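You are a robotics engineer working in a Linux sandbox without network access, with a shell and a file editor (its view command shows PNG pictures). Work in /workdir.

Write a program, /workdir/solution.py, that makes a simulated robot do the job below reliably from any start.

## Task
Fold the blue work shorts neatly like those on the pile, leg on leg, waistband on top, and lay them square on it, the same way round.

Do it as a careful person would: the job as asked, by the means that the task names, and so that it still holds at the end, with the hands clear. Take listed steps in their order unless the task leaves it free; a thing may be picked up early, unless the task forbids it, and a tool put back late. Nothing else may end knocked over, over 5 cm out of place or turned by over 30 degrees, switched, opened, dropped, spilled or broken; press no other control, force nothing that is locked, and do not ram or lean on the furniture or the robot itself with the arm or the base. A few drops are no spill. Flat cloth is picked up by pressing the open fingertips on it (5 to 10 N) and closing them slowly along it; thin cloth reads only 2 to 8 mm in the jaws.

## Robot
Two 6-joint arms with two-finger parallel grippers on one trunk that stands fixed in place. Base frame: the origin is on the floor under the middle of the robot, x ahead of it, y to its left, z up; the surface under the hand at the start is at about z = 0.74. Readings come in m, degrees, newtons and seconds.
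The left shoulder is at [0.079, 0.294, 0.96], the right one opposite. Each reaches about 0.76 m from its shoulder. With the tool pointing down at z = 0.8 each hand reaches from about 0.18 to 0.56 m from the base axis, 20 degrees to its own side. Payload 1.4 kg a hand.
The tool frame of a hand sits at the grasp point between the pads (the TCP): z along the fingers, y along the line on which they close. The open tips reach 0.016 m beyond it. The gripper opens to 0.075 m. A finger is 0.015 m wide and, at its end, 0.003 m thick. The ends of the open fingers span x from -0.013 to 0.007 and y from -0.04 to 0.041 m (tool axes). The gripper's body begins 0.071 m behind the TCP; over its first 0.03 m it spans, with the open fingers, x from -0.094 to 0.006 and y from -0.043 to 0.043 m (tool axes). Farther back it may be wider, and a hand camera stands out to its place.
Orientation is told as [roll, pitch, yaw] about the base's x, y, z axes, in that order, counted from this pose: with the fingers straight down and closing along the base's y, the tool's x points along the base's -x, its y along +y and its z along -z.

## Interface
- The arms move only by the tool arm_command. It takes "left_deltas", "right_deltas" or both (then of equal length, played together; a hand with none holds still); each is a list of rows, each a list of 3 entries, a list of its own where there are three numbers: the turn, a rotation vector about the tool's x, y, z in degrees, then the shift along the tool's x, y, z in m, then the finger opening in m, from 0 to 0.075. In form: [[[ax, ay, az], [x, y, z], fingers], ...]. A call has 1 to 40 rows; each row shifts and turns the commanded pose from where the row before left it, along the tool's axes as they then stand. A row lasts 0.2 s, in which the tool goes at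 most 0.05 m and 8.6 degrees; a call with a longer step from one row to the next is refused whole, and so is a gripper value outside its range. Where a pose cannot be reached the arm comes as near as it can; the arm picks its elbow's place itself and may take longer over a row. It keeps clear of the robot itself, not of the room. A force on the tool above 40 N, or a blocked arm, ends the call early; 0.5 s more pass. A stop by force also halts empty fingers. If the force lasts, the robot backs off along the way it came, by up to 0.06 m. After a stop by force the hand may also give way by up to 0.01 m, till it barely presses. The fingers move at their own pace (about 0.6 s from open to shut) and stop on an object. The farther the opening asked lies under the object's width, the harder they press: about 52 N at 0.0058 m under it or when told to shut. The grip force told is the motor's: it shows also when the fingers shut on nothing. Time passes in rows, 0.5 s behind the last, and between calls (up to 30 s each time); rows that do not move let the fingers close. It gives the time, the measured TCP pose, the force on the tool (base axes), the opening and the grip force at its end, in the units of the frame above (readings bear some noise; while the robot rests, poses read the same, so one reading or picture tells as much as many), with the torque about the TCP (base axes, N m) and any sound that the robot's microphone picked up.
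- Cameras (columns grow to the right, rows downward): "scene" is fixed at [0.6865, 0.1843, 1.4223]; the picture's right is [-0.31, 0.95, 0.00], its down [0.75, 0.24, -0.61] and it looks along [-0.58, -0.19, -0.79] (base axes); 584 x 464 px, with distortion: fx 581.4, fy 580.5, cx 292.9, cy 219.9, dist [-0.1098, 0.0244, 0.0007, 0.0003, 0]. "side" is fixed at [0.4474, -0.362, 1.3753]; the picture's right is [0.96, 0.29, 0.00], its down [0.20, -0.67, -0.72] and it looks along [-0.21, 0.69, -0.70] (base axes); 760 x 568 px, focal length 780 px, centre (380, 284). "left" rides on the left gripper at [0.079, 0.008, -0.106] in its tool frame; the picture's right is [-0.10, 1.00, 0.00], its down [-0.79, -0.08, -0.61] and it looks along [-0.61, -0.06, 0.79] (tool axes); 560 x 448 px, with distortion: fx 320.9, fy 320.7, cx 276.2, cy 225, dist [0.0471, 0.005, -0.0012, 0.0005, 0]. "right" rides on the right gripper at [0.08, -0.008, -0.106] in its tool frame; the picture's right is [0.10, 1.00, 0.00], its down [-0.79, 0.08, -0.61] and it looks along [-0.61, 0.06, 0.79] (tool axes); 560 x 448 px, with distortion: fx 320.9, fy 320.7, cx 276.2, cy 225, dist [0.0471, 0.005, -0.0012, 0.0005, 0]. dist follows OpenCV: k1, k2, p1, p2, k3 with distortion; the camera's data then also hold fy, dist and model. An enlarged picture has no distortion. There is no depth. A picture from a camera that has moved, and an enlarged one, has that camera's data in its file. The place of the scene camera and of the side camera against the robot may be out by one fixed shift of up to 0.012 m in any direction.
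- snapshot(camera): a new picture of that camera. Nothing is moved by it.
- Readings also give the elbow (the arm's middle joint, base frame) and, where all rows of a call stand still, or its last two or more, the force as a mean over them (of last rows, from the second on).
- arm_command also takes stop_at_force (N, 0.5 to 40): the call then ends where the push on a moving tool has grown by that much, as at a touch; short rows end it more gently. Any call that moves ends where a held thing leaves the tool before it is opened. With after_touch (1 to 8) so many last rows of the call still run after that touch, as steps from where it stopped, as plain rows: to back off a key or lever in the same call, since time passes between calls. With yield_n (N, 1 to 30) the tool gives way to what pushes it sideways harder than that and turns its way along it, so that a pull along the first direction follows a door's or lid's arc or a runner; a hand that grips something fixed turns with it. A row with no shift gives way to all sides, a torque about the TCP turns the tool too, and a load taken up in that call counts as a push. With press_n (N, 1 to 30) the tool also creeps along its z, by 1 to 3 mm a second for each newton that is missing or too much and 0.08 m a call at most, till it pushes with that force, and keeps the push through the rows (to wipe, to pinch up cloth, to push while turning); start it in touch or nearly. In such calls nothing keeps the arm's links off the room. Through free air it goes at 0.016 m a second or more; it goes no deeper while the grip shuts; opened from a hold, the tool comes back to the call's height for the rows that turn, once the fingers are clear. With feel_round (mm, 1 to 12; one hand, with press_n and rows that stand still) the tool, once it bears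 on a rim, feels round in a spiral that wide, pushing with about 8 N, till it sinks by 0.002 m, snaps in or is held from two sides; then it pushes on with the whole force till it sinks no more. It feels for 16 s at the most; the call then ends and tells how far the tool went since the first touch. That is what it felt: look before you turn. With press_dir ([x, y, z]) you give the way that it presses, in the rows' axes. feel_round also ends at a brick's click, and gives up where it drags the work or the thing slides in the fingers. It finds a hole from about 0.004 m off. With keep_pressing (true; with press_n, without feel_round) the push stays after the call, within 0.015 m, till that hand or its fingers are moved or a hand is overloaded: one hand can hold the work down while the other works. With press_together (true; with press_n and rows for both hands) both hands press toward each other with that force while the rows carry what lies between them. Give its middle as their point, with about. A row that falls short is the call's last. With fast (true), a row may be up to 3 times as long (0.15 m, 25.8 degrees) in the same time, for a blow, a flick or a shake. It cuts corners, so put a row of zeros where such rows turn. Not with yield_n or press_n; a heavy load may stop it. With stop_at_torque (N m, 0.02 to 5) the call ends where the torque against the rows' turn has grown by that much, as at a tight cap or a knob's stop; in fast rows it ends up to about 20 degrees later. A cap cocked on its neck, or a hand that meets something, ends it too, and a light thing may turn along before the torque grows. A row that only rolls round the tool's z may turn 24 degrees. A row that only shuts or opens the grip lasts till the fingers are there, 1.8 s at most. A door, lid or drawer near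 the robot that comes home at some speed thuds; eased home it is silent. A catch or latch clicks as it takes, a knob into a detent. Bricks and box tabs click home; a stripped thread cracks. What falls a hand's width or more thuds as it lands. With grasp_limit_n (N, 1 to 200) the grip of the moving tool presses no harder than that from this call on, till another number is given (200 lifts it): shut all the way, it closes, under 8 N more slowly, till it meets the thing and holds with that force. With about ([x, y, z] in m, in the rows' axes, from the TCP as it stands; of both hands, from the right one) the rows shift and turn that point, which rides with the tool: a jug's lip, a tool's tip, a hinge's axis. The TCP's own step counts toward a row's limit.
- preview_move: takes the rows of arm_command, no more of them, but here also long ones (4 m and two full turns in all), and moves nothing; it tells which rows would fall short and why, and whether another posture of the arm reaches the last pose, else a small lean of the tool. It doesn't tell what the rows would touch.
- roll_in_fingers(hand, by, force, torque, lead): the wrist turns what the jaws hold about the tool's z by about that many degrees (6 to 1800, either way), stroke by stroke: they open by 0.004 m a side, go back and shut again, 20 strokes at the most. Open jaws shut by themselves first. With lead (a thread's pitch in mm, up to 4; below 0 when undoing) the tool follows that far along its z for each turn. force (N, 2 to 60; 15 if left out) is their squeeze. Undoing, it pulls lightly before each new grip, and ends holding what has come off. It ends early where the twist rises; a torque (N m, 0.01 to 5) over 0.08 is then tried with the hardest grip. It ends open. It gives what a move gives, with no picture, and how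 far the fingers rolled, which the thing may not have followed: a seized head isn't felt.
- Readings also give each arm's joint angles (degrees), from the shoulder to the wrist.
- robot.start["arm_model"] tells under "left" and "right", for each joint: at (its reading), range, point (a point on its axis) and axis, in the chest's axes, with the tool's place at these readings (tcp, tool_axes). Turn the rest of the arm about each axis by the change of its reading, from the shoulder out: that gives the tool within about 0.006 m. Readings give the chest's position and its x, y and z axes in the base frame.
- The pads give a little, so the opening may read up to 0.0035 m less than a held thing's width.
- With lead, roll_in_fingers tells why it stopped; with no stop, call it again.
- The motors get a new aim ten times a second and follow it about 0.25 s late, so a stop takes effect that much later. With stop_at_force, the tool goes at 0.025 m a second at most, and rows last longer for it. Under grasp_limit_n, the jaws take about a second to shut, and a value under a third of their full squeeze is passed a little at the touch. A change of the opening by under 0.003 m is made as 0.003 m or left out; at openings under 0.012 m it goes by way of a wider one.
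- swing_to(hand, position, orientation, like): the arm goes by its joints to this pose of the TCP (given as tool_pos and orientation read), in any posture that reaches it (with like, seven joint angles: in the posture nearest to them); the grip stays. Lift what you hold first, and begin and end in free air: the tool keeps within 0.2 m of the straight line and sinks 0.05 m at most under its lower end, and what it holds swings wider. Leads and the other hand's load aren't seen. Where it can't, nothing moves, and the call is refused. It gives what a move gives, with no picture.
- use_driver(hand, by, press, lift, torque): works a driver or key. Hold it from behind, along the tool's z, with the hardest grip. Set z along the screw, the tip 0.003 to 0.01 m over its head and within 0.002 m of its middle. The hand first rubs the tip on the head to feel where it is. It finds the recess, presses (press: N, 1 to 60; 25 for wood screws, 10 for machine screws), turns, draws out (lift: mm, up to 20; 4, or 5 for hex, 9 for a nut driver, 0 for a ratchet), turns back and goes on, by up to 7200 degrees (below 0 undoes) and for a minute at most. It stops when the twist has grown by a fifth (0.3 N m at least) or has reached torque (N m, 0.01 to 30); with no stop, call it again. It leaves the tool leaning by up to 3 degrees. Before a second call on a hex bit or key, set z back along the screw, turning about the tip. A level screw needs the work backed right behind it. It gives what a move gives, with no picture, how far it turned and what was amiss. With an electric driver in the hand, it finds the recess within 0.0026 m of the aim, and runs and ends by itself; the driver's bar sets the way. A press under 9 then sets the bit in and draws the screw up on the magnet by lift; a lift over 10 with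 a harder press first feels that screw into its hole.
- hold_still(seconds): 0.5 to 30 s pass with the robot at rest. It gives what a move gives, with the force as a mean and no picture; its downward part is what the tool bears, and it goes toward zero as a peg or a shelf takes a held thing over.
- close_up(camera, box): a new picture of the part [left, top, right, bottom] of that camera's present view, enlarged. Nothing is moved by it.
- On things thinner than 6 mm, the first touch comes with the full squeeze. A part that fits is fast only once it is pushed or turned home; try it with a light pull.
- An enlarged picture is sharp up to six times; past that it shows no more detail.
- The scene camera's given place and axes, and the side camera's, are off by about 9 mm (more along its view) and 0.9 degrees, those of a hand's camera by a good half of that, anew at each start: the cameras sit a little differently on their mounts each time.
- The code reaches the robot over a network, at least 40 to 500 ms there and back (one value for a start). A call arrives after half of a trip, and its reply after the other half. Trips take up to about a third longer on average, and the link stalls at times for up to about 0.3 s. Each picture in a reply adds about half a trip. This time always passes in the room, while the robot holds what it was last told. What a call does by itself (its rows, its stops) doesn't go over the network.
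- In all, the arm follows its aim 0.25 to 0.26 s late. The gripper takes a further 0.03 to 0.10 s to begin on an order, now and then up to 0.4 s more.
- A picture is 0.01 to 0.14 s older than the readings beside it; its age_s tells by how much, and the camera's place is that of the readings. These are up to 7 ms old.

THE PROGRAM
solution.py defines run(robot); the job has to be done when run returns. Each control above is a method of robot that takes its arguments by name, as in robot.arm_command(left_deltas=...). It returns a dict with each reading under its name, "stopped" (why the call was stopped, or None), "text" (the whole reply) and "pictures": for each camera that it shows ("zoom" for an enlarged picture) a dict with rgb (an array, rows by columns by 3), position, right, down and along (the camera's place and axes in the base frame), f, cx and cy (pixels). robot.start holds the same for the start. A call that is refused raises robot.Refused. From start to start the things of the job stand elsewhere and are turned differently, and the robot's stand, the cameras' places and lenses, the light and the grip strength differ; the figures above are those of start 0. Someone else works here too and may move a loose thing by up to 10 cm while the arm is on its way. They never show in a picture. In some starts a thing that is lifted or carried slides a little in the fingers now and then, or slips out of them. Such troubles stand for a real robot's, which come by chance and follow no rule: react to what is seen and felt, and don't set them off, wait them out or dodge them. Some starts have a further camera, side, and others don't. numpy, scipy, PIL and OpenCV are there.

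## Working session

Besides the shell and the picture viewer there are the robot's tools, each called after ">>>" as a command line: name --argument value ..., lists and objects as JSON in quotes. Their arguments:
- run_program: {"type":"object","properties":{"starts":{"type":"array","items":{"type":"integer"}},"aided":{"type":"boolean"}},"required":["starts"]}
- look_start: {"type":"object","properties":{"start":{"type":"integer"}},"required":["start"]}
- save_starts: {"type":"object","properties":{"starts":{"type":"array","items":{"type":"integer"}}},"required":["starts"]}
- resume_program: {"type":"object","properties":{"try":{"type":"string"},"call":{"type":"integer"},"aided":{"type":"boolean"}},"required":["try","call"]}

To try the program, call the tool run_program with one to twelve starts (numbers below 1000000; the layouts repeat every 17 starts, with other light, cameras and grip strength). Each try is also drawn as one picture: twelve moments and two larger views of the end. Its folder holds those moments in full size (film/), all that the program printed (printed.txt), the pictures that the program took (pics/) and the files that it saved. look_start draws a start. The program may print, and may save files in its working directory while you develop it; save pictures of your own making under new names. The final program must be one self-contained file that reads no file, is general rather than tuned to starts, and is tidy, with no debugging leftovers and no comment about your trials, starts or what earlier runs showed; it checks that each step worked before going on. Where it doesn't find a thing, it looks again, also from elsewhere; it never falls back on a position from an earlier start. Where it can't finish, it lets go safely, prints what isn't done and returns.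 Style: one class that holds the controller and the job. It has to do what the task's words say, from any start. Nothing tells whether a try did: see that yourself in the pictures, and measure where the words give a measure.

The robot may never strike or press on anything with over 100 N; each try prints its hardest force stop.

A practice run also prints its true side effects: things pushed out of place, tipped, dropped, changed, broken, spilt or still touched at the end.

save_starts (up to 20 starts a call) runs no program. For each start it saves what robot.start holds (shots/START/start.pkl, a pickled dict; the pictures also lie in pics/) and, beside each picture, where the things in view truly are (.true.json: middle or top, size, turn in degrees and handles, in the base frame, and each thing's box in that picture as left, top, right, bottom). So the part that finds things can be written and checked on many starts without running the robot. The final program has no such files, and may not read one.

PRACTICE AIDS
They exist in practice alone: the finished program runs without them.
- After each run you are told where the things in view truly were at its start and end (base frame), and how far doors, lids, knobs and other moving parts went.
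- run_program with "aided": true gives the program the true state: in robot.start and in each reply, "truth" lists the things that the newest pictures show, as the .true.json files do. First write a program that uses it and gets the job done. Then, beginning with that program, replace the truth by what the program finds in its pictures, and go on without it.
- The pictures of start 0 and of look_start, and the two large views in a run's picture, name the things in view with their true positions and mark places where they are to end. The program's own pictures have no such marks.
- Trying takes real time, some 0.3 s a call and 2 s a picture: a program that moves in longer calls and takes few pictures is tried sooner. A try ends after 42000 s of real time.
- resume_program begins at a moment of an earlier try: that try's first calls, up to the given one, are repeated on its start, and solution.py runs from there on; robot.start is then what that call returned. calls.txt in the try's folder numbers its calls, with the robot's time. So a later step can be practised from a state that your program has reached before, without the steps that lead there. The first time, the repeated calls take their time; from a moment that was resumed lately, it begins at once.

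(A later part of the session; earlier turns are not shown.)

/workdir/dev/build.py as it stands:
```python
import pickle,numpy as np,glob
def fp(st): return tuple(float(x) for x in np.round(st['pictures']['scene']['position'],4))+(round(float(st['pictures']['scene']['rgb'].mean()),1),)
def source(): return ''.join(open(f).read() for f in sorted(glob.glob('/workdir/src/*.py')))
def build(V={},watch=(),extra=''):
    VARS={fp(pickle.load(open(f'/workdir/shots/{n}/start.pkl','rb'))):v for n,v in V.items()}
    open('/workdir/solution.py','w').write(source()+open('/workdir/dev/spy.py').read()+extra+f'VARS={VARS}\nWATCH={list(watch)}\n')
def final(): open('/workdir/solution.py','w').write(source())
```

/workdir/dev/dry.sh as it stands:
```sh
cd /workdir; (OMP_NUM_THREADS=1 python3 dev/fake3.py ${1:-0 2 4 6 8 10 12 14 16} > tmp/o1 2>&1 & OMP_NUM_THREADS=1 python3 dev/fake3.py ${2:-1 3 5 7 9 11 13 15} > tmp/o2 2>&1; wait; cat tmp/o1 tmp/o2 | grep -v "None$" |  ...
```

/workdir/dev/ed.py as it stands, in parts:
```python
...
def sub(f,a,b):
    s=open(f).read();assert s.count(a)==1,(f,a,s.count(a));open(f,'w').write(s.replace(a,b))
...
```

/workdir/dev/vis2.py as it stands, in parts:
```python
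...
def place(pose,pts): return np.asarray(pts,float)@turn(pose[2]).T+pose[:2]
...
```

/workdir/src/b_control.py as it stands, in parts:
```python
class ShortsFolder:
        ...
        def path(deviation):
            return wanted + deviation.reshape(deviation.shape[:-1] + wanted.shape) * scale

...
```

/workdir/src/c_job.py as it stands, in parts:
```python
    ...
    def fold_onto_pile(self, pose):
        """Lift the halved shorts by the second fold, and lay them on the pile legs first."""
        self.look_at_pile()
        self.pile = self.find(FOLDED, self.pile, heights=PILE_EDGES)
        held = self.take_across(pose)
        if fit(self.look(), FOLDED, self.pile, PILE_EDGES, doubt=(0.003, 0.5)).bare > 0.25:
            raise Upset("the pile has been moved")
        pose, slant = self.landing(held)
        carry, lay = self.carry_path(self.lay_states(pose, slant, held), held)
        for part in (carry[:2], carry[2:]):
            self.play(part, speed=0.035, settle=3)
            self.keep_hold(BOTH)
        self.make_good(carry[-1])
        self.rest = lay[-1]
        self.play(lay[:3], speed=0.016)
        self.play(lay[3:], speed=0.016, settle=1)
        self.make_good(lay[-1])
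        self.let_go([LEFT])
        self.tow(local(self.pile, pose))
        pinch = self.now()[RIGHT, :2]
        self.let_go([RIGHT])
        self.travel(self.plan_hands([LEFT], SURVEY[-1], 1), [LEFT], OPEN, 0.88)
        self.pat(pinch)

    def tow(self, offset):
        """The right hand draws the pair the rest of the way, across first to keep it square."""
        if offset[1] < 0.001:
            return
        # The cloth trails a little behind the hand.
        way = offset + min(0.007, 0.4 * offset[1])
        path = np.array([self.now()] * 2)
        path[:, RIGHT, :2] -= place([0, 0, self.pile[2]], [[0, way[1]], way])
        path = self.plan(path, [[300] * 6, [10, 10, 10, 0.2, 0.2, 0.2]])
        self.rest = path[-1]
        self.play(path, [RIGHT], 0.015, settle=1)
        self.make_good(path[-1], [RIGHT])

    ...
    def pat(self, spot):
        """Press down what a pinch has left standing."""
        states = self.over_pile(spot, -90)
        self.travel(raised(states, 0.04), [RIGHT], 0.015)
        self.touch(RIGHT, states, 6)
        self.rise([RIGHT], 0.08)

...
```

```bash
cd /workdir; cat src/b_control.py; cat dev/spy.py; cat dev/ed.py
```

```text
class ShortsFolder:
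    def __init__(self, robot):
        self.robot = robot
        self.last = robot.start
        self.grip = [OPEN, OPEN]
        self.bias = np.zeros(UNKNOWNS)
        self.anchor = [jacobian(hand, *self.reading(hand))[3:] for hand in BOTH]
        self.mount = np.zeros((2, 3))
        self.cameras = [camera for camera in HANDS + FIXED if camera in robot.start["pictures"]]
        self.gains = {}
        self.pile = None
        self.rest = self.now()  # where the hands can put down what they hold

    # Where the hands are, as read and in truth.

    def reading(self, hand):
        name = HANDS[hand]
        axes = Rot.from_euler("xyz", self.last[name + "_orientation"], degrees=True).as_matrix()
        return self.last[name + "_tool_pos"] + axes @ DOWN @ TIPS, axes @ DOWN

    def arm_errors(self, hand, tips, axes):
        """How each unknown turns the hand about its fingertips and shifts them."""
        joints = jacobian(hand, tips, axes)
        joints[..., 3:, :] -= self.anchor[hand]
        errors = np.zeros(joints.shape[:-1] + (UNKNOWNS,))
        errors[..., 12 * hand:12 * hand + 6] = joints * JOINT_SIGMA
        errors[..., 3:, 12 * hand + 6:12 * hand + 9] = SHIFT_SIGMA * np.eye(3)
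        return errors

    def now(self):
        """The true states of both hands."""
        states = []
        for hand in BOTH:
            tips, axes = self.reading(hand)
            error = self.arm_errors(hand, tips, axes) @ self.bias
            states.append(state_of(tips + error[3:], rotation(error[:3]) @ axes))
        return np.array(states)

    def as_read(self, hand, states, rounds=4):
        """The fingertips and axes that the robot reads when the hand is truly in these states."""
        true_tips, true_axes = states[..., :3], tool_axes(states)
        tips, axes = true_tips, true_axes
        for _ in range(rounds):
            error = self.arm_errors(hand, tips, axes) @ self.bias
            tips, axes = true_tips - error[..., 3:], rotation(-error[..., :3]) @ true_axes
        return tips, axes

    def holds(self, hand):
        return self.grip[hand] == 0 and self.last[HANDS[hand] + "_grip_width"] > 0.0008

    # Planning.

    def clearances(self, states, headroom):
        """What is left to the joints' limits, the robot itself, the table and the pile."""
        gaps, arms = [], []
        for hand in BOTH:
            own = states[..., hand, :]
            arm = linkage(hand, *self.as_read(hand, own, rounds=2))
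            centres = arm.origins[..., BALL_LINK, :] + np.einsum(
                "...kij,kj->...ki", arm.frames[..., BALL_LINK, :, :], BALLS[:, :3])
            true = own[..., None, :3] + (HAND_BALLS[:, :3] - TIPS) @ tool_axes(own).swapaxes(-1, -2)
            body, radii = true[..., :-2, :], HAND_BALLS[:-2, 3]
            nearest = [trunk_distance(centres[..., 6:, :]) - BALLS[6:, 3] + 0.003,
                       trunk_distance(true) - HAND_BALLS[:, 3] + 0.012,
                       body[..., 2] - radii - TABLE - headroom + MARGIN]
            if self.pile is not None:
                offsets = np.concatenate([local(self.pile, body), body[..., 2:] - PILE_TOP], -1)
                middle, half_sizes = [0.139, -0.158, -0.1], [0.139, 0.158, 0.1]
                nearest.append(box_distance(offsets - middle, half_sizes) - radii + 0.005)
            gaps += [arm.room] + [gap.min(-1, keepdims=True) for gap in nearest]
            arms.append(centres)
        apart = np.linalg.norm(arms[0][..., None, :] - arms[1][..., None, :, :], axis=-1)
        gaps.append((apart - BALLS[:, 3, None] - BALLS[:, 3]).min(-1) - 0.006)
        return np.concatenate(gaps, -1)

    def plan(self, wanted, weights, smooth=0.0, tie=None, headroom=0.015):
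        """The clear path nearest to the wanted one, both as [step, hand, state].

        weights are the costs of a centimetre or a degree of deviation, smooth those of a change
        in the deviation from step to step, and tie gives further terms to be kept near zero.
        """
        wanted = np.array(wanted, float)
        n = len(wanted)
        scale = np.array([0.01, 0.01, 0.01, 1, 1, 1])
        change = np.kron(np.diff(np.eye(n), axis=0), np.eye(12))
        change *= np.broadcast_to(smooth, (n - 1, 2, 6)).reshape(-1, 1)
        stiffness = change.T @ change + np.diag(np.broadcast_to(weights, wanted.shape).ravel() ** 2)
        probes = 0.05 * np.tile(np.eye(13, 12, -1), n)

        def path(deviation):
            return wanted + deviation.reshape(deviation.shape[:-1] + wanted.shape) * scale

        def faults(deviation, gain):
            terms = gain * np.maximum(MARGIN - self.clearances(path(deviation), headroom), 0)
            return terms if tie is None else np.concatenate([terms, tie(path(deviation))], -1)

        def cost(deviation, gain):
            return deviation @ stiffness @ deviation + (faults(deviation, gain) ** 2).sum()

        def descend(x, gain):
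            damping, least = 0.3, cost(x, gain)
            for _ in range(30):
                terms = faults(x + probes, gain)
                slope = (terms[1:] - terms[0]).transpose(1, 2, 0) / 0.05
                hessian = stiffness + block_diag(*(slope.transpose(0, 2, 1) @ slope))
                gradient = stiffness @ x + np.einsum("imk,im->ik", slope, terms[0]).ravel()
                gained = 0
                for _ in range(8):
                    trial = x - np.linalg.solve(hessian + damping * np.eye(len(x)), gradient)
                    gained = least - cost(trial, gain)
                    if gained > 0:
                        x, least, damping = trial, least - gained, damping / 3
                        break
                    damping *= 4
                if gained <= 2e-3 * least:
                    break
            return x

        found = []
        for lean in (0, -15, 15):
            x = np.tile([0, 0, 0, 0, 0, lean], 2 * n)
            for gain in (6e2, 2e3, 8e3):
                x = descend(x, gain)
            found.append((self.clearances(path(x), headroom).min(), lean, path(x)))
            if found[-1][0] > MARGIN / 2:
                break
        return max(found)[-1]

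    def plan_hands(self, hands, wanted, weights, headroom=0.015):
        """The states in which these hands are as near to wanted as they can be; others stay."""
        moving = np.isin(BOTH, hands)[:, None]
        wanted = np.where(moving, wanted, self.now())
        return self.plan([wanted], np.where(moving, weights, 300), headroom=headroom)[0]

    # Moving.

    def send(self, rows, openings, hands, **options):
        """One call of arm_command. Tells whether all of its rows were played."""
        for hand in hands:
            tips, axes = self.reading(hand)
            tcp, deltas = tips - axes @ TIPS, []
            for tips, turned, opening in zip(*self.as_read(hand, rows[:, hand]), openings):
                turn = Rot.from_matrix(axes.T @ turned).as_rotvec(degrees=True)
                shift = axes.T @ (tips - turned @ TIPS - tcp)
                deltas.append([turn.tolist(), shift.tolist(), float(opening[hand])])
                tcp, axes = tips - turned @ TIPS, turned
            options[HANDS[hand] + "_deltas"] = deltas
            self.grip[hand] = openings[-1][hand]
        self.last = self.robot.arm_command(**options)
        return not self.last["stopped"] and "out of reach" not in self.last["text"]

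    def play(self, path, hands=BOTH, speed=0.04, opening=None, settle=0, **options):
        """Go through the states of a path. After a stop that met nothing, go on to the rest."""
        path, hands = np.array(path), list(hands)
        openings = self.grip.copy() if opening is None else [opening] * 2
        stops = 0
        while True:
            rows, ahead, here = [], [], self.now()
            for i, there in enumerate(path):
                far = np.linalg.norm(there[hands, :3] - here[hands, :3], axis=1).max()
                turn = tool_axes(here[hands]).swapaxes(1, 2) @ tool_axes(there[hands])
                angle = np.degrees(Rot.from_matrix(turn).magnitude().max())
                n = int(max(far / speed, angle / 7)) + 1
                rows += list(np.linspace(here, there, n + 1)[1:])
                ahead += [i] * n
                here = there
            rows = np.array(rows + [here] * settle)[:40]
            complete = self.send(rows, [openings] * len(rows), hands, **options)
            if complete and len(ahead) <= 40:
                return
            stops += not complete
            if stops > 3 or "force" in (self.last["stopped"] or ""):
                raise RuntimeError("an arm was stopped on its way")
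            off = np.abs((rows - self.now())[:len(ahead), hands] * [1, 1, 1, 0.002, 0.002, 0.002])
            reached = ahead[min(off.sum((1, 2)).argmin() + 1, len(ahead) - 1)]
            path = path[min(reached + (stops > 1), len(path) - 1):]

    def make_good(self, states, hands=BOTH):
        """Make up for what the arms' sag and friction have left of the way to states."""
        for _ in range(2):
            if np.abs(self.now() - states)[list(hands), :3].max() > 0.005:
                self.play([states], hands, settle=1)

    def travel(self, goal, hands=BOTH, opening=None, height=0.84):
        """Go to goal through free air, not lower than height on the way."""
        start = self.now()
        moving = np.isin(BOTH, hands)
        share = np.clip(np.linspace(-0.125, 1.125, 9), 0, 1)[:, None, None] * moving[:, None]
        wanted = start + (np.array(goal) - start) * share
        wanted[1:-1, moving, 2] = np.maximum(wanted[1:-1, moving, 2], height)
        weights = np.tile([0.5, 0.5, 2, 0.2, 0.2, 0.2], (9, 2, 1))
        weights[[1, -2], :, :2] = 3
        weights[[0, -1]] = weights[:, ~moving] = 300
        path = self.plan(wanted, weights, [1, 1, 1, 0.4, 0.4, 0.4])
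        self.play(path[1:], hands, 0.044, opening, settle=1)

    def press(self, hand, force, rows=None, openings=None):
        """Play rows with one hand while it pushes straight down."""
        rows = np.array([self.now()] * 3) if rows is None else rows
        openings = [self.grip[hand]] * len(rows) if openings is None else openings
        down = -tool_axes(self.now()[hand])[2]
        return self.send(rows, np.c_[openings, openings], [hand], press_n=force,
                         press_dir=down.tolist())

    def touch(self, hand, states, force):
        """Bring the fingertips down on the cloth at states, until they sink no more."""
        self.play([raised(states, 0.008)], [hand], 0.025, settle=1)
        for _ in range(4):
            before = self.now()[hand, 2]
            self.press(hand, force)
            height = self.now()[hand, 2]
            if before - height < 0.003 or height < states[hand, 2] - 0.003 < before - 0.006:
                return

    def gather(self, hand, force, fixed_finger=0):
        """Shut the jaws slowly along the cloth. The left (1) or right (-1) finger may stay put."""
        for _ in range(3):
            width, states = self.last[HANDS[hand] + "_grip_width"], self.now()
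            openings = np.r_[np.arange(width - 0.005, 0.011, -0.005), 0]
            rows = np.array([states] * len(openings))
            travel = np.maximum(width - np.maximum(openings, 0.006), 0) / 2 * fixed_finger
            rows[:, hand, :2] += np.outer(travel, unit(states[hand, 3] + 90))
            rows[1:-1:2, hand, :2] += 0.0004 * unit(states[hand, 3])
            if self.press(hand, force, rows, openings):
                break
        self.rest[hand] = self.now()[hand]
        return self.holds(hand)

    def slide(self, hand, states, shift, force=4):
        """Press the fingertips on the cloth at states, and drag it along by shift."""
        self.travel(raised(states, 0.03), [hand], 0.04, max(0.83, states[hand, 2] + 0.06))
        self.touch(hand, states, force)
        goal = self.now()
        goal[hand, :2] += shift
        goal = self.plan_hands([hand], goal, [8, 8, 300, 0.3, 100, 0.3], 0.03)
        self.press(hand, force, np.linspace(self.now(), goal, int(np.hypot(*shift) / 0.012) + 2))
        self.play([goal], [hand], settle=1)
        self.rise([hand], 0.12)

    def rise(self, hands, height=0.06):
        path = raised(self.now(), height * np.outer([0.3, 1], np.isin(BOTH, hands))[..., None])
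        weights = np.where(np.isin(BOTH, hands)[:, None], [1, 1, 5, 0.3, 0.3, 0.3], 300)
        self.play(self.plan(path, weights), hands, 0.03)

    def let_go(self, hands, opening=0.06):
        self.play([self.now()], hands, opening=opening, settle=1)
        self.rise(hands, 0.07)

    def put_down(self):
        """Put down what the hands hold, let go of it, and take them clear."""
        holding = [hand for hand in BOTH if self.holds(hand)]
        if holding:
            goal = self.plan_hands(holding, raised(self.rest, 0.012), [8, 8, 8, 0.3, 0.3, 0.3])
            self.travel(goal, holding, height=0.8)
        self.let_go(BOTH)
        self.travel(SURVEY[-1], opening=OPEN, height=0.9)

    # Seeing.

    def view(self, camera, picture):
        """A picture as a view from where its camera truly is, as far as that is known."""
        view = make_view(picture)
        view.camera = camera
        if camera in HANDS:
            hand = HANDS.index(camera)
            view.pivot, view.tool = self.reading(hand)
            view.centre = view.centre + view.tool @ self.mount[hand]
            view.errors = self.arm_errors(hand, view.pivot, view.tool)
            view.errors[:3, 12 * hand + 9:12 * hand + 12] = MOUNT_SIGMA * view.tool
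            view.noise = np.array([0.005, 0.005, 0.005, 0.002, 0.002, 0.002])
        else:
            view.pivot = view.centre
            view.errors = FIXED_SIGMA[:, None] * np.eye(6, UNKNOWNS, 24 + 6 * FIXED.index(camera))
            view.noise = np.array([0.002, 0.002, 0.002, 0.001, 0.001, 0.001])
        return nudged(view, view.errors @ self.bias)

    def snap(self, cameras):
        return [self.view(c, self.robot.snapshot(camera=c)["pictures"][c]) for c in cameras]

    def look(self, *cameras):
        return [read_view(view, self.gains[view.camera])
                for view in self.snap(cameras or self.cameras)]

    def mount_shift(self, views):
        """How far a hand's camera sits from its told place, judged by the open fingertips."""
        view = views[0]
        corners = np.array([[0.007, side * (OPEN / 2 + 0.0028), 0.016] for side in (-1, 1)])
        corners = view.pivot + (corners - TIPS) @ view.tool.T
        # Only the fingers are dark in all the pictures.
        bright = np.sort([each.image.max(2) for each in views], axis=0)[-2]
        found = []
        for left, top in np.round(project(view, corners)).astype(int) - 60:
            patch = bright[top:top + 120, left:left + 120]
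            dark = patch < (np.percentile(patch, 1) + np.percentile(patch[:20], 15)) / 2
            dark = cv2.morphologyEx(dark.astype(np.uint8), cv2.MORPH_OPEN, np.ones((3, 3)))
            count, labels, stats, _ = cv2.connectedComponentsWithStats(dark)
            if count < 2:
                return np.zeros(3)
            rows, columns = np.nonzero(labels == 1 + stats[1:, cv2.CC_STAT_AREA].argmax())
            found.append([left + columns[rows < rows.min() + 3].mean(), top + rows.min()])
        result = least_squares(lambda d: (project(view, corners - view.tool @ d) - found).ravel(),
                               np.zeros(3), x_scale=0.001)
        return result.x if result.cost < 15 and np.linalg.norm(result.x) < 0.03 else np.zeros(3)



# ---- development wrapper
import pickle, sys, time
np.set_printoptions(suppress=True, precision=3, linewidth=200)
SKIP = {'arm_command', 'snapshot', 'fit', 'plan', 'plan_hands', '<lambda>', 'send', 'play', 'travel', 'press', 'look', 'call', '<listcomp>', '<genexpr>', 'inner', 'look_at', 'after', 'snap', 'persist'}
def where(n=2):
    f = sys._getframe(1); out = []
    while f and len(out) < n:
        if f.f_code.co_name not in SKIP: out.append(f.f_code.co_name)
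        f = f.f_back
    return '<'.join(out)
class Spy:
    def __init__(s, robot):
        s.r = robot; s.start = robot.start; s.Refused = robot.Refused; s.n = 0; s.log = []; s.f = open('log.txt', 'w'); s.t0 = time.time(); s.truth = {}
        s.note(robot.start)
    def note(s, o):
        for i, t in enumerate(o.get('truth') or []): s.truth[t['name'] + ('_top' if 'folded' in t['name'] and t['centre'][2] > 0.757 else '')] = t
    def say(s, *a): print(*a, file=s.f, flush=True)
    def arm_command(s, **kw):
        o = s.r.arm_command(**kw); s.n += 1; s.c.last = o; S = s.c.now()
        s.say('#%d %s t=%.0f w=%.0f' % (s.n, where(), o['time_s'], time.time() - s.t0), *['| %s %s %s F%s w%.4f' % (h[0], S[k, :3], S[k, 3:].round(0), np.round(o[h + '_wrist_force']), o[h + '_grip_width']) for k, h in enumerate(HANDS) if h + '_deltas' in kw], o['stopped'] or '')
        for l in o['text'].split('\n'):
            if 'of reach' in l or 'sound' in l: s.say('    !', l[:250])
        return o
    def snapshot(s, camera):
        o = s.r.snapshot(camera=camera); s.n += 1; s.note(o)
        s.log.append(dict(n=s.n, cam=camera, tag=where(), pic=o['pictures'][camera], read={k: v for k, v in s.c.last.items() if k != 'pictures'}, truth=list(s.truth.values()), bias=s.c.bias.copy(), mount=s.c.mount.copy(), pile=s.c.pile))
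        if 'survey' in s.log[-1]['tag']: s.log[-1]['truth'] = list(s.truth.values())
        s.log[-1]['gains'] = dict(s.c.gains)
        return o
    def shorts(s):
        t = s.truth.get('blue work shorts')
        if not t: return ''
        K = np.array(t['own_corners']); a = heading(K[2, :2] - K[1, :2]) - heading(np.array([0.48, 0.118])); b = np.r_[K[1, :2] - place([0, 0, a], [0, -0.317]), a]
        return 'true base %s corners %s neck %s top %.3f' % (b, ' '.join(str(local(b, k)) for k in K[[0, 3]]), local(b, t['neck']), t['top_z'])
    def pile(s):
        t = s.truth.get('folded blue shorts_top')
        if t: a = t['yaw'] + 90; return np.r_[t['centre'][:2] - place([0, 0, a], [0.139, -0.1585]), a]
    def packet(s):
        t, p = s.truth.get('blue work shorts'), s.pile()
        if t and p is not None: return 'hems %s waist %s neck %s box %s top %.3f' % tuple([' '.join(str(np.round(1000 * local(p, k)).astype(int)) for k in K) for K in (t['own_corners'][:2], t['own_corners'][2:], [t['neck']], t['corners'])] + [t['top_z']])
_fit, _overhang = fit, overhang
def run(robot):
    global fit
    spy = Spy(robot); c = spy.c = ShortsFolder(spy)
    if type(robot).__name__ == 'Fake': robot.attach(c)
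    st = robot.start; key = tuple(np.round(st['pictures']['scene']['position'], 4)) + (st['pictures']['scene']['rgb'].mean(),)
    V = VARS[min(VARS, key=lambda k: np.abs(np.array(k) - key).sum())] if VARS else {}
    spy.say('variant', V); vars(c).update(V); LAY[:2, 1] = V.get('D', LAY[0, 1])
    def fit(views, outline, pose, *a, **kw):
        r = _fit(views, outline, pose, *a, **kw)
        spy.say('    fit@%d %s' % (spy.n, where()), r.pose, 'from', np.array(pose), 'seen %.2f bare %.2f |' % (r.seen, r.bare), spy.pile() if outline is FOLDED else spy.shorts()); return r
    def watch(name, cams=()):
        f = getattr(c, name)
        def inner(*a, **kw):
            if cams and name == 'let_go': c.look(*cams); spy.say('    release', spy.shorts() if len(a[0]) == 2 else spy.packet())
            r = f(*a, **kw)
            if name in ('take', 'take_across', 'landing'): spy.say('    ', name, str(r).replace(chr(10), ''), c.pile if name == 'landing' else '')
            if name == 'survey': spy.say('    joints', np.degrees(c.bias[:24].reshape(2, 12)[:, :6] * JOINT_SIGMA).round(1).tolist(), 'mount', (1000 * c.mount).round(1).tolist())
            if cams and name != 'let_go': c.look(*cams)
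            return r
        setattr(c, name, inner)
    for name in ('take', 'take_across', 'landing', 'survey'): watch(name)
    for name, cams in WATCH: watch(name, cams)
    _plan = c.plan
    def plan(wanted, weights, *a, **kw):
        S = _plan(wanted, weights, *a, **kw); M = c.clearances(S, kw.get('headroom', 0.015))
        if M.min() < 0.011: spy.say('    tight', where(3), [int(i) for i in np.unravel_index(M.argmin(), M.shape)], '%.3f' % M.min())
        return S
    c.plan = plan
    global overhang
    def overhang(view, pose):
        r = _overhang(view, pose); spy.say('    overhang', (1000 * r).round(), spy.packet()); return r
    try:
        c.run()
        if 'after' in globals(): after(c, spy)
    except Exception:
        import traceback; spy.say(traceback.format_exc()); print('EXC', traceback.format_exc()[-200:])
    finally:
        spy.log[0]['first'] = dict(robot.start, pictures=list(robot.start['pictures'])); pickle.dump(spy.log, open('log.pkl', 'wb')); spy.say('END', spy.packet()); print(V, 't=%.0f' % c.last['time_s'], spy.packet()); fit = _fit
G,C,J='/workdir/src/a_geometry.py','/workdir/src/b_control.py','/workdir/src/c_job.py'
def sub(f,a,b):
    s=open(f).read();assert s.count(a)==1,(f,a,s.count(a));open(f,'w').write(s.replace(a,b))
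def between(f,a,b,new):
    s=open(f).read();i=s.index(a);j=s.index(b,i);open(f,'w').write(s[:i]+new+s[j:])
```

```bash
cd /workdir; cp -r src dev/src_026; python3 - <<'E'
import sys;sys.path.insert(0,'dev')
from ed import *
sub(J,"        self.pat(pinch)\n","        for spot in (pinch, place(self.pile, [0.025, -0.035])):\n            self.pat(spot)\n")
sub(J,"way = offset + min(0.007, 0.4 * offset[1])","way = offset + np.minimum(0.007, 0.4 * offset)")
sub(J,'"""Press down what a pinch has left standing."""','"""Press down what a pinch or a fold has left standing."""')
from build import *
build({k:{} for k in (0,)},[],'')
E
ls runs | tail -5; ls shots | wc -l; time bash dev/dry.sh "0 4 6 12" "1 9 13"
```

```text
026_start238
026_start244
026_start250
026_start252
026_start253
98
0 cpu 15 landing (array([ 0.273, -0.26 , 1.671]), 8) [ 0.273 -0.26 1.671]
4 cpu 14 landing (array([ 0.297, -0.367, 5.412]), 26) [ 0.253 -0.468 5.412]
6 cpu 14 landing (array([ 0.279, -0.264, 0.412]), 10) [ 0.279 -0.264 0.412]
12 cpu 13 landing (array([ 0.261, -0.377, -2.873]), 30) [ 0.251 -0.394 -2.873]
1 cpu 16 landing (array([ 0.226, -0.387, -0.083]), 24) [ 0.187 -0.457 -0.083]
9 cpu 14 landing (array([ 0.249, -0.266, 4.243]), 8) [ 0.249 -0.266 4.243]
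13 cpu 14 landing (array([ 0.297, -0.366, 4.457]), 26) [ 0.252 -0.466 4.457] 
real	0m56.354s
user	1m37.145s
sys	0m2.362s
```

```bash
cd /workdir; python3 -c "import sys;sys.path.insert(0,'dev');from build import *;final()"; awk 'length>100' solution.py | wc -l; python3 -m pyflakes solution.py 2>&1 | head; python3 -c "import ast;ast.parse(open('solution.py').read())"; grep -n "print\|open(" solution.py; wc -l solution.py; md5sum solution.py
```

```text
0
python3.13: No module named pyflakes
1086:            print(f"Not done, from this step on: {task} ({trouble}).")
1091 solution.py
b790ae95520d2cd540fa15284e4a0e8d  solution.py
```

>>> run_program --starts '[1000,1001,1002,1003,1004,1005,1006,1007,1008,1009,1010,1011]'

```text
start 1000: the program ran to its end; ended at 231 s after 138 calls; force stops 0; side effects: none; picture: runs/027_start1000/film.png
truly, at the start (base frame, m): blue work shorts middle [0.433, -0.06, 0.743], its own corners (two of the hem, then the upper outer ends) [[0.195, 0.257, 0.746], [0.195, -0.377, 0.746], [0.675, -0.258, 0.747], [0.674, 0.135, 0.751]], the middle of its top edge [0.675, -0.06, 0.742], 100% lying open; folded blue shorts middle [0.383, -0.551, 0.764], turned -85.0 degrees; folded blue shorts middle [0.387, -0.544, 0.748], turned -87.0 degrees; yellow duster middle [0.342, 0.408, 0.756], its own corners [[0.371, 0.38, 0.743], [0.343, 0.274, 0.741], [0.267, 0.426, 0.766], [0.403, 0.507, 0.741]], 28% lying open
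truly, at the end (base frame, m): blue work shorts middle [0.362, -0.531, 0.781], its own corners (two of the hem, then the upper outer ends) [[0.439, -0.686, 0.773], [0.457, -0.711, 0.77], [0.522, -0.568, 0.777], [0.504, -0.565, 0.802]], the middle of its top edge [0.494, -0.379, 0.787], 32% lying open; folded blue shorts middle [0.382, -0.551, 0.764], turned -85.0 degrees; yellow duster middle [0.342, 0.408, 0.756], its own corners [[0.371, 0.38, 0.743], [0.343, 0.274, 0.741], [0.267, 0.426, 0.766], [0.403, 0.507, 0.741]], 28% lying open; folded blue shorts middle [0.388, -0.544, 0.748], turned -87.0 degrees

start 1001: the program ran to its end; ended at 219 s after 144 calls; force stops 0; side effects: none; picture: runs/027_start1001/film.png
truly, at the start (base frame, m): blue work shorts middle [0.433, -0.01, 0.743], its own corners (two of the hem, then the upper outer ends) [[0.195, 0.307, 0.746], [0.195, -0.327, 0.746], [0.675, -0.208, 0.747], [0.674, 0.185, 0.751]], the middle of its top edge [0.675, -0.01, 0.742], 100% lying open; folded blue shorts middle [0.33, -0.514, 0.764], turned -93.0 degrees; folded blue shorts middle [0.336, -0.509, 0.748], turned -96.0 degrees; yellow duster middle [0.342, 0.458, 0.756], its own corners [[0.371, 0.43, 0.743], [0.343, 0.324, 0.741], [0.268, 0.476, 0.766], [0.403, 0.557, 0.741]], 28% lying open
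truly, at the end (base frame, m): blue work shorts middle [0.319, -0.49, 0.782], its own corners (two of the hem, then the upper outer ends) [[0.353, -0.668, 0.773], [0.399, -0.676, 0.766], [0.481, -0.537, 0.775], [0.454, -0.545, 0.8]], the middle of its top edge [0.467, -0.355, 0.789], 32% lying open; folded blue shorts middle [0.33, -0.514, 0.764], turned -93.0 degrees; folded blue shorts middle [0.336, -0.509, 0.748], turned -96.0 degrees; yellow duster middle [0.342, 0.458, 0.756], its own corners [[0.371, 0.43, 0.743], [0.343, 0.324, 0.741], [0.268, 0.476, 0.766], [0.403, 0.557, 0.741]], 28% lying open; red sealant bottle middle [0.203, 0.644, 0.775], turned 22.0 degrees

start 1002: the program ran to its end; ended at 220 s after 138 calls; force stops 0; side effects: none; picture: runs/027_start1002/film.png
truly, at the start (base frame, m): blue work shorts middle [0.433, -0.01, 0.743], its own corners (two of the hem, then the upper outer ends) [[0.195, 0.307, 0.746], [0.195, -0.327, 0.746], [0.675, -0.208, 0.747], [0.674, 0.185, 0.751]], the middle of its top edge [0.675, -0.01, 0.742], 100% lying open; yellow duster middle [0.342, 0.458, 0.756], its own corners [[0.371, 0.43, 0.743], [0.343, 0.324, 0.741], [0.268, 0.476, 0.766], [0.403, 0.557, 0.741]], 28% lying open; folded blue shorts middle [0.345, -0.505, 0.764], turned -88.0 degrees; folded blue shorts middle [0.35, -0.498, 0.748], turned -91.0 degrees
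truly, at the end (base frame, m): blue work shorts middle [0.324, -0.481, 0.781], its own corners (two of the hem, then the upper outer ends) [[0.383, -0.66, 0.775], [0.415, -0.652, 0.775], [0.48, -0.516, 0.775], [0.468, -0.539, 0.792]], the middle of its top edge [0.466, -0.345, 0.791], 32% lying open; folded blue shorts middle [0.344, -0.504, 0.764], turned -88.0 degrees; folded blue shorts middle [0.35, -0.498, 0.748], turned -91.0 degrees; yellow duster middle [0.342, 0.458, 0.756], its own corners [[0.371, 0.43, 0.743], [0.343, 0.324, 0.741], [0.268, 0.476, 0.766], [0.403, 0.557, 0.741]], 28% lying open

start 1003: the program ran to its end; ended at 223 s after 158 calls; force stops 0; side effects: none; picture: runs/027_start1003/film.png
truly, at the start (base frame, m): blue work shorts middle [0.433, 0.09, 0.743], its own corners (two of the hem, then the upper outer ends) [[0.195, 0.407, 0.746], [0.195, -0.227, 0.746], [0.675, -0.108, 0.747], [0.674, 0.285, 0.751]], the middle of its top edge [0.675, 0.09, 0.742], 100% lying open; folded blue shorts middle [0.419, -0.413, 0.764], turned -84.0 degrees; folded blue shorts middle [0.424, -0.407, 0.748], turned -87.0 degrees; yellow duster middle [0.342, 0.558, 0.756], its own corners [[0.371, 0.53, 0.743], [0.343, 0.424, 0.741], [0.267, 0.576, 0.766], [0.403, 0.657, 0.741]], 28% lying open
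truly, at the end (base frame, m): blue work shorts middle [0.409, -0.399, 0.781], its own corners (two of the hem, then the upper outer ends) [[0.464, -0.555, 0.773], [0.512, -0.558, 0.765], [0.571, -0.439, 0.776], [0.549, -0.432, 0.802]], the middle of its top edge [0.541, -0.25, 0.79], 32% lying open; folded blue shorts middle [0.419, -0.413, 0.764], turned -84.0 degrees; folded blue shorts middle [0.424, -0.407, 0.748], turned -87.0 degrees; yellow duster middle [0.342, 0.558, 0.756], its own corners [[0.371, 0.53, 0.743], [0.343, 0.424, 0.741], [0.267, 0.576, 0.766], [0.403, 0.657, 0.741]], 28% lying open

start 1004: the program ran to its end; ended at 206 s after 135 calls; force stops 0; side effects: none; picture: runs/027_start1004/film.png
truly, at the start (base frame, m): blue work shorts middle [0.433, -0.11, 0.743], its own corners (two of the hem, then the upper outer ends) [[0.195, 0.207, 0.746], [0.195, -0.427, 0.746], [0.675, -0.308, 0.747], [0.674, 0.085, 0.751]], the middle of its top edge [0.675, -0.11, 0.742], 100% lying open; yellow duster middle [0.342, 0.358, 0.756], its own corners [[0.371, 0.33, 0.743], [0.343, 0.224, 0.741], [0.267, 0.376, 0.766], [0.403, 0.457, 0.741]], 28% lying open; folded blue shorts middle [0.328, -0.615, 0.764], turned -89.0 degrees; folded blue shorts middle [0.334, -0.609, 0.748], turned -91.0 degrees
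truly, at the end (base frame, m): blue work shorts middle [0.307, -0.593, 0.781], its own corners (two of the hem, then the upper outer ends) [[0.387, -0.732, 0.775], [0.4, -0.764, 0.772], [0.465, -0.653, 0.776], [0.439, -0.653, 0.798]], the middle of its top edge [0.453, -0.468, 0.794], 31% lying open; folded blue shorts middle [0.328, -0.615, 0.764], turned -89.0 degrees; folded blue shorts middle [0.333, -0.609, 0.748], turned -91.0 degrees; yellow duster middle [0.342, 0.358, 0.756], its own corners [[0.371, 0.33, 0.743], [0.343, 0.224, 0.741], [0.267, 0.376, 0.766], [0.403, 0.457, 0.741]], 28% lying open; red sealant bottle middle [0.203, 0.544, 0.775], turned 22.0 degrees; black caddy middle [0.385, 0.66, 0.753], turned 0.0 degrees; purple threadlocker bottle middle [0.203, 0.602, 0.775], turned 22.0 degrees

start 1005: the program ran to its end; ended at 252 s after 136 calls; force stops 0; side effects: none; picture: runs/027_start1005/film.png
truly, at the start (base frame, m): blue work shorts middle [0.433, -0.01, 0.743], its own corners (two of the hem, then the upper outer ends) [[0.195, 0.307, 0.746], [0.195, -0.327, 0.746], [0.675, -0.208, 0.747], [0.674, 0.185, 0.751]], the middle of its top edge [0.675, -0.01, 0.742], 100% lying open; folded blue shorts middle [0.365, -0.507, 0.764], turned -89.0 degrees; folded blue shorts middle [0.37, -0.5, 0.748], turned -92.0 degrees
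truly, at the end (base frame, m): blue work shorts middle [0.348, -0.489, 0.781], its own corners (two of the hem, then the upper outer ends) [[0.376, -0.67, 0.776], [0.419, -0.671, 0.77], [0.52, -0.537, 0.776], [0.493, -0.529, 0.801]], the middle of its top edge [0.5, -0.347, 0.788], 33% lying open; folded blue shorts middle [0.365, -0.507, 0.764], turned -89.0 degrees; folded blue shorts middle [0.37, -0.5, 0.748], turned -92.0 degrees; yellow duster middle [0.342, 0.458, 0.756], its own corners [[0.371, 0.43, 0.743], [0.343, 0.324, 0.741], [0.268, 0.476, 0.766], [0.403, 0.557, 0.741]], 28% lying open

start 1006: the program ran to its end; ended at 234 s after 137 calls; force stops 0; side effects: none; picture: runs/027_start1006/film.png
truly, at the start (base frame, m): blue work shorts middle [0.433, -0.01, 0.743], its own corners (two of the hem, then the upper outer ends) [[0.195, 0.307, 0.746], [0.195, -0.327, 0.746], [0.675, -0.208, 0.747], [0.674, 0.185, 0.751]], the middle of its top edge [0.675, -0.01, 0.742], 100% lying open; yellow duster middle [0.342, 0.458, 0.756], its own corners [[0.371, 0.43, 0.743], [0.343, 0.324, 0.741], [0.268, 0.476, 0.766], [0.403, 0.557, 0.741]], 28% lying open; folded blue shorts middle [0.329, -0.509, 0.764], turned -86.0 degrees; folded blue shorts middle [0.334, -0.503, 0.748], turned -89.0 degrees
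truly, at the end (base frame, m): blue work shorts middle [0.314, -0.487, 0.781], its own corners (two of the hem, then the upper outer ends) [[0.37, -0.651, 0.774], [0.403, -0.664, 0.767], [0.487, -0.527, 0.776], [0.46, -0.521, 0.798]], the middle of its top edge [0.454, -0.338, 0.785], 32% lying open; folded blue shorts middle [0.329, -0.509, 0.764], turned -86.0 degrees; folded blue shorts middle [0.334, -0.503, 0.748], turned -89.0 degrees; yellow duster middle [0.342, 0.458, 0.756], its own corners [[0.371, 0.43, 0.743], [0.343, 0.324, 0.741], [0.268, 0.476, 0.766], [0.403, 0.557, 0.741]], 28% lying open; red sealant bottle middle [0.203, 0.644, 0.775], turned 22.0 degrees

start 1007: the program ran to its end; ended at 214 s after 137 calls; force stops 0; side effects: none; picture: runs/027_start1007/film.png
truly, at the start (base frame, m): blue work shorts middle [0.433, -0.11, 0.743], its own corners (two of the hem, then the upper outer ends) [[0.195, 0.207, 0.746], [0.195, -0.427, 0.746], [0.675, -0.308, 0.747], [0.674, 0.085, 0.751]], the middle of its top edge [0.675, -0.11, 0.742], 100% lying open; yellow duster middle [0.342, 0.358, 0.756], its own corners [[0.371, 0.33, 0.743], [0.343, 0.224, 0.741], [0.267, 0.376, 0.766], [0.403, 0.457, 0.741]], 28% lying open
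truly, at the end (base frame, m): blue work shorts middle [0.392, -0.592, 0.781], its own corners (two of the hem, then the upper outer ends) [[0.467, -0.744, 0.773], [0.469, -0.775, 0.766], [0.545, -0.653, 0.775], [0.525, -0.644, 0.799]], the middle of its top edge [0.533, -0.461, 0.787], 31% lying open; folded blue shorts middle [0.406, -0.617, 0.764], turned -92.0 degrees; folded blue shorts middle [0.412, -0.611, 0.748], turned -94.0 degrees; yellow duster middle [0.342, 0.358, 0.756], its own corners [[0.371, 0.33, 0.743], [0.343, 0.224, 0.741], [0.267, 0.376, 0.766], [0.403, 0.457, 0.741]], 28% lying open; red sealant bottle middle [0.203, 0.544, 0.775], turned 22.0 degrees; black caddy middle [0.385, 0.66, 0.753], turned 0.0 degrees; purple threadlocker bottle middle [0.203, 0.602, 0.775], turned 22.0 degrees

start 1008: the program ran to its end; ended at 224 s after 146 calls; force stops 0; side effects: none; picture: runs/027_start1008/film.png
truly, at the start (base frame, m): blue work shorts middle [0.433, 0.09, 0.743], its own corners (two of the hem, then the upper outer ends) [[0.195, 0.407, 0.746], [0.195, -0.227, 0.746], [0.675, -0.108, 0.747], [0.674, 0.285, 0.751]], the middle of its top edge [0.675, 0.09, 0.742], 100% lying open; yellow duster middle [0.342, 0.558, 0.756], its own corners [[0.371, 0.53, 0.743], [0.343, 0.424, 0.741], [0.267, 0.576, 0.766], [0.403, 0.657, 0.741]], 28% lying open; folded blue shorts middle [0.342, -0.403, 0.764], turned -84.0 degrees; folded blue shorts middle [0.347, -0.396, 0.748], turned -87.0 degrees
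truly, at the end (base frame, m): blue work shorts middle [0.329, -0.388, 0.781], its own corners (two of the hem, then the upper outer ends) [[0.391, -0.551, 0.773], [0.424, -0.566, 0.767], [0.486, -0.441, 0.778], [0.475, -0.425, 0.8]], the middle of its top edge [0.468, -0.245, 0.778], 32% lying open; folded blue shorts middle [0.342, -0.403, 0.764], turned -85.0 degrees; folded blue shorts middle [0.347, -0.396, 0.748], turned -87.0 degrees; yellow duster middle [0.342, 0.558, 0.756], its own corners [[0.371, 0.53, 0.743], [0.343, 0.424, 0.741], [0.267, 0.576, 0.766], [0.403, 0.657, 0.741]], 28% lying open

start 1009: the program ran to its end; ended at 263 s after 160 calls; force stops 0; side effects: none; picture: runs/027_start1009/film.png
truly, at the start (base frame, m): blue work shorts middle [0.533, 0.09, 0.743], its own corners (two of the hem, then the upper outer ends) [[0.295, 0.407, 0.746], [0.295, -0.227, 0.746], [0.775, -0.108, 0.747], [0.774, 0.285, 0.751]], the middle of its top edge [0.775, 0.09, 0.742], 100% lying open; folded blue shorts middle [0.426, -0.422, 0.764], turned -90.0 degrees; folded blue shorts middle [0.432, -0.416, 0.748], turned -93.0 degrees; yellow duster middle [0.442, 0.558, 0.756], its own corners [[0.471, 0.53, 0.743], [0.443, 0.424, 0.741], [0.367, 0.576, 0.766], [0.503, 0.657, 0.741]], 28% lying open
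truly, at the end (base frame, m): blue work shorts middle [0.414, -0.398, 0.781], its own corners (two of the hem, then the upper outer ends) [[0.452, -0.575, 0.773], [0.51, -0.557, 0.77], [0.573, -0.436, 0.776], [0.566, -0.443, 0.801]], the middle of its top edge [0.557, -0.255, 0.796], 33% lying open; folded blue shorts middle [0.425, -0.423, 0.764], turned -90.0 degrees; folded blue shorts middle [0.432, -0.416, 0.748], turned -93.0 degrees; yellow duster middle [0.442, 0.558, 0.756], its own corners [[0.471, 0.53, 0.743], [0.443, 0.424, 0.741], [0.367, 0.576, 0.766], [0.503, 0.657, 0.741]], 28% lying open

start 1010: the program ran to its end; ended at 263 s after 148 calls; force stops 0; side effects: none; picture: runs/027_start1010/film.png
truly, at the start (base frame, m): blue work shorts middle [0.433, 0.09, 0.743], its own corners (two of the hem, then the upper outer ends) [[0.195, 0.407, 0.746], [0.195, -0.227, 0.746], [0.675, -0.108, 0.747], [0.674, 0.285, 0.751]], the middle of its top edge [0.675, 0.09, 0.742], 100% lying open; folded blue shorts middle [0.407, -0.406, 0.764], turned -89.0 degrees; folded blue shorts middle [0.412, -0.4, 0.748], turned -91.0 degrees; yellow duster middle [0.342, 0.558, 0.756], its own corners [[0.371, 0.53, 0.743], [0.343, 0.424, 0.741], [0.268, 0.576, 0.766], [0.403, 0.657, 0.741]], 28% lying open
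truly, at the end (base frame, m): blue work shorts middle [0.393, -0.39, 0.781], its own corners (two of the hem, then the upper outer ends) [[0.445, -0.561, 0.773], [0.466, -0.574, 0.767], [0.551, -0.446, 0.778], [0.535, -0.432, 0.802]], the middle of its top edge [0.541, -0.251, 0.785], 32% lying open; folded blue shorts middle [0.406, -0.406, 0.764], turned -89.0 degrees; folded blue shorts middle [0.412, -0.4, 0.748], turned -91.0 degrees; yellow duster middle [0.342, 0.558, 0.756], its own corners [[0.371, 0.53, 0.743], [0.343, 0.424, 0.741], [0.268, 0.576, 0.766], [0.403, 0.657, 0.741]], 28% lying open

start 1011: the program ran to its end; ended at 209 s after 150 calls; force stops 0; side effects: none; picture: runs/027_start1011/film.png
truly, at the start (base frame, m): blue work shorts middle [0.433, 0.04, 0.743], its own corners (two of the hem, then the upper outer ends) [[0.195, 0.357, 0.746], [0.195, -0.277, 0.746], [0.675, -0.158, 0.747], [0.674, 0.235, 0.751]], the middle of its top edge [0.675, 0.04, 0.742], 100% lying open; yellow duster middle [0.342, 0.508, 0.756], its own corners [[0.371, 0.48, 0.743], [0.343, 0.374, 0.741], [0.268, 0.526, 0.766], [0.403, 0.607, 0.741]], 28% lying open; folded blue shorts middle [0.416, -0.457, 0.764], turned -93.0 degrees; folded blue shorts middle [0.422, -0.451, 0.748], turned -95.0 degrees
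truly, at the end (base frame, m): blue work shorts middle [0.408, -0.438, 0.781], its own corners (two of the hem, then the upper outer ends) [[0.446, -0.618, 0.773], [0.489, -0.616, 0.76], [0.561, -0.503, 0.776], [0.544, -0.488, 0.799]], the middle of its top edge [0.555, -0.306, 0.781], 32% lying open; folded blue shorts middle [0.415, -0.457, 0.764], turned -93.0 degrees; folded blue shorts middle [0.422, -0.451, 0.748], turned -95.0 degrees; yellow duster middle [0.342, 0.508, 0.756], its own corners [[0.371, 0.48, 0.743], [0.343, 0.374, 0.741], [0.268, 0.526, 0.766], [0.403, 0.607, 0.741]], 28% lying open
```

```bash
cd /workdir; md5sum solution.py; ls runs/027_start1000; for d in runs/027_*; do echo $d $(cat $d/printed.txt | head -3); done
cat > dev/judge.py <<'E'
import numpy as np
def unit(a): return np.array([np.cos(np.radians(a)),np.sin(np.radians(a))])
def show(n,top,yaw,mid,K,neck):
    a=yaw+90;R=np.c_[unit(a),unit(a+90)];o=np.array(top)-R@[0.139,-0.1585]
    f=lambda p:tuple(int(x) for x in np.round(1000*(np.array(p)-o)@R))
    print(n,'L%d'%(n%17),'mid',f(mid),'hems',f(K[0]),f(K[1]),'waist',f(K[2]),f(K[3]),'neck',f(neck))
D=[(1000,(.382,-.551),-85,(.362,-.531),[(.439,-.686),(.457,-.711),(.522,-.568),(.504,-.565)],(.494,-.379)),
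(1001,(.33,-.514),-93,(.319,-.49),[(.353,-.668),(.399,-.676),(.481,-.537),(.454,-.545)],(.467,-.355)),
(1002,(.344,-.504),-88,(.324,-.481),[(.383,-.66),(.415,-.652),(.48,-.516),(.468,-.539)],(.466,-.345)),
(1003,(.419,-.413),-84,(.409,-.399),[(.464,-.555),(.512,-.558),(.571,-.439),(.549,-.432)],(.541,-.25)),
(1004,(.328,-.615),-89,(.307,-.593),[(.387,-.732),(.4,-.764),(.465,-.653),(.439,-.653)],(.453,-.468)),
(1005,(.365,-.507),-89,(.348,-.489),[(.376,-.67),(.419,-.671),(.52,-.537),(.493,-.529)],(.5,-.347)),
(1006,(.329,-.509),-86,(.314,-.487),[(.37,-.651),(.403,-.664),(.487,-.527),(.46,-.521)],(.454,-.338)),
(1007,(.406,-.617),-92,(.392,-.592),[(.467,-.744),(.469,-.775),(.545,-.653),(.525,-.644)],(.533,-.461)),
(1008,(.342,-.403),-85,(.329,-.388),[(.391,-.551),(.424,-.566),(.486,-.441),(.475,-.425)],(.468,-.245)),
(1009,(.425,-.423),-90,(.414,-.398),[(.452,-.575),(.51,-.557),(.573,-.436),(.566,-.443)],(.557,-.255)),
(1010,(.406,-.406),-89,(.393,-.39),[(.445,-.561),(.466,-.574),(.551,-.446),(.535,-.432)],(.541,-.251)),
(1011,(.415,-.457),-93,(.408,-.438),[(.446,-.618),(.489,-.616),(.561,-.503),(.544,-.488)],(.555,-.306))]
if __name__=='__main__':
    for d in D: show(*d)
E
python3 dev/judge.py
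```

```text
b790ae95520d2cd540fa15284e4a0e8d  solution.py
calls.txt
film
film.png
pics
printed.txt
solution.py
runs/027_start1000
runs/027_start1001
runs/027_start1002
runs/027_start1003
runs/027_start1004
runs/027_start1005
runs/027_start1006
runs/027_start1007
runs/027_start1008
runs/027_start1009
runs/027_start1010
runs/027_start1011
1000 L14 mid (121, -137) hems (184, -298) (200, -324) waist (277, -188) (259, -183) neck (266, 3)
1001 L15 mid (127, -135) hems (170, -311) (216, -317) waist (291, -174) (264, -183) neck (267, 7)
1002 L16 mid (120, -135) hems (173, -316) (205, -309) waist (274, -175) (262, -198) neck (266, -4)
1003 L0 mid (131, -144) hems (169, -304) (216, -312) waist (287, -200) (266, -191) neck (277, -9)
1004 L1 mid (118, -136) hems (196, -277) (208, -309) waist (275, -199) (249, -198) neck (267, -14)
1005 L2 mid (122, -140) hems (147, -322) (190, -323) waist (293, -191) (267, -183) neck (277, -1)
1006 L3 mid (126, -136) hems (170, -303) (202, -318) waist (295, -187) (269, -180) neck (276, 3)
1007 L4 mid (124, -134) hems (204, -283) (207, -314) waist (279, -190) (259, -181) neck (260, 2)
1008 L5 mid (127, -142) hems (175, -310) (206, -328) waist (279, -209) (270, -192) neck (278, -12)
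1009 L6 mid (128, -134) hems (166, -310) (224, -293) waist (287, -172) (280, -179) neck (271, 9)
1010 L7 mid (126, -142) hems (175, -314) (196, -328) waist (283, -201) (268, -187) neck (277, -6)
1011 L8 mid (131, -140) hems (178, -318) (221, -313) waist (287, -197) (269, -183) neck (271, 0)
```

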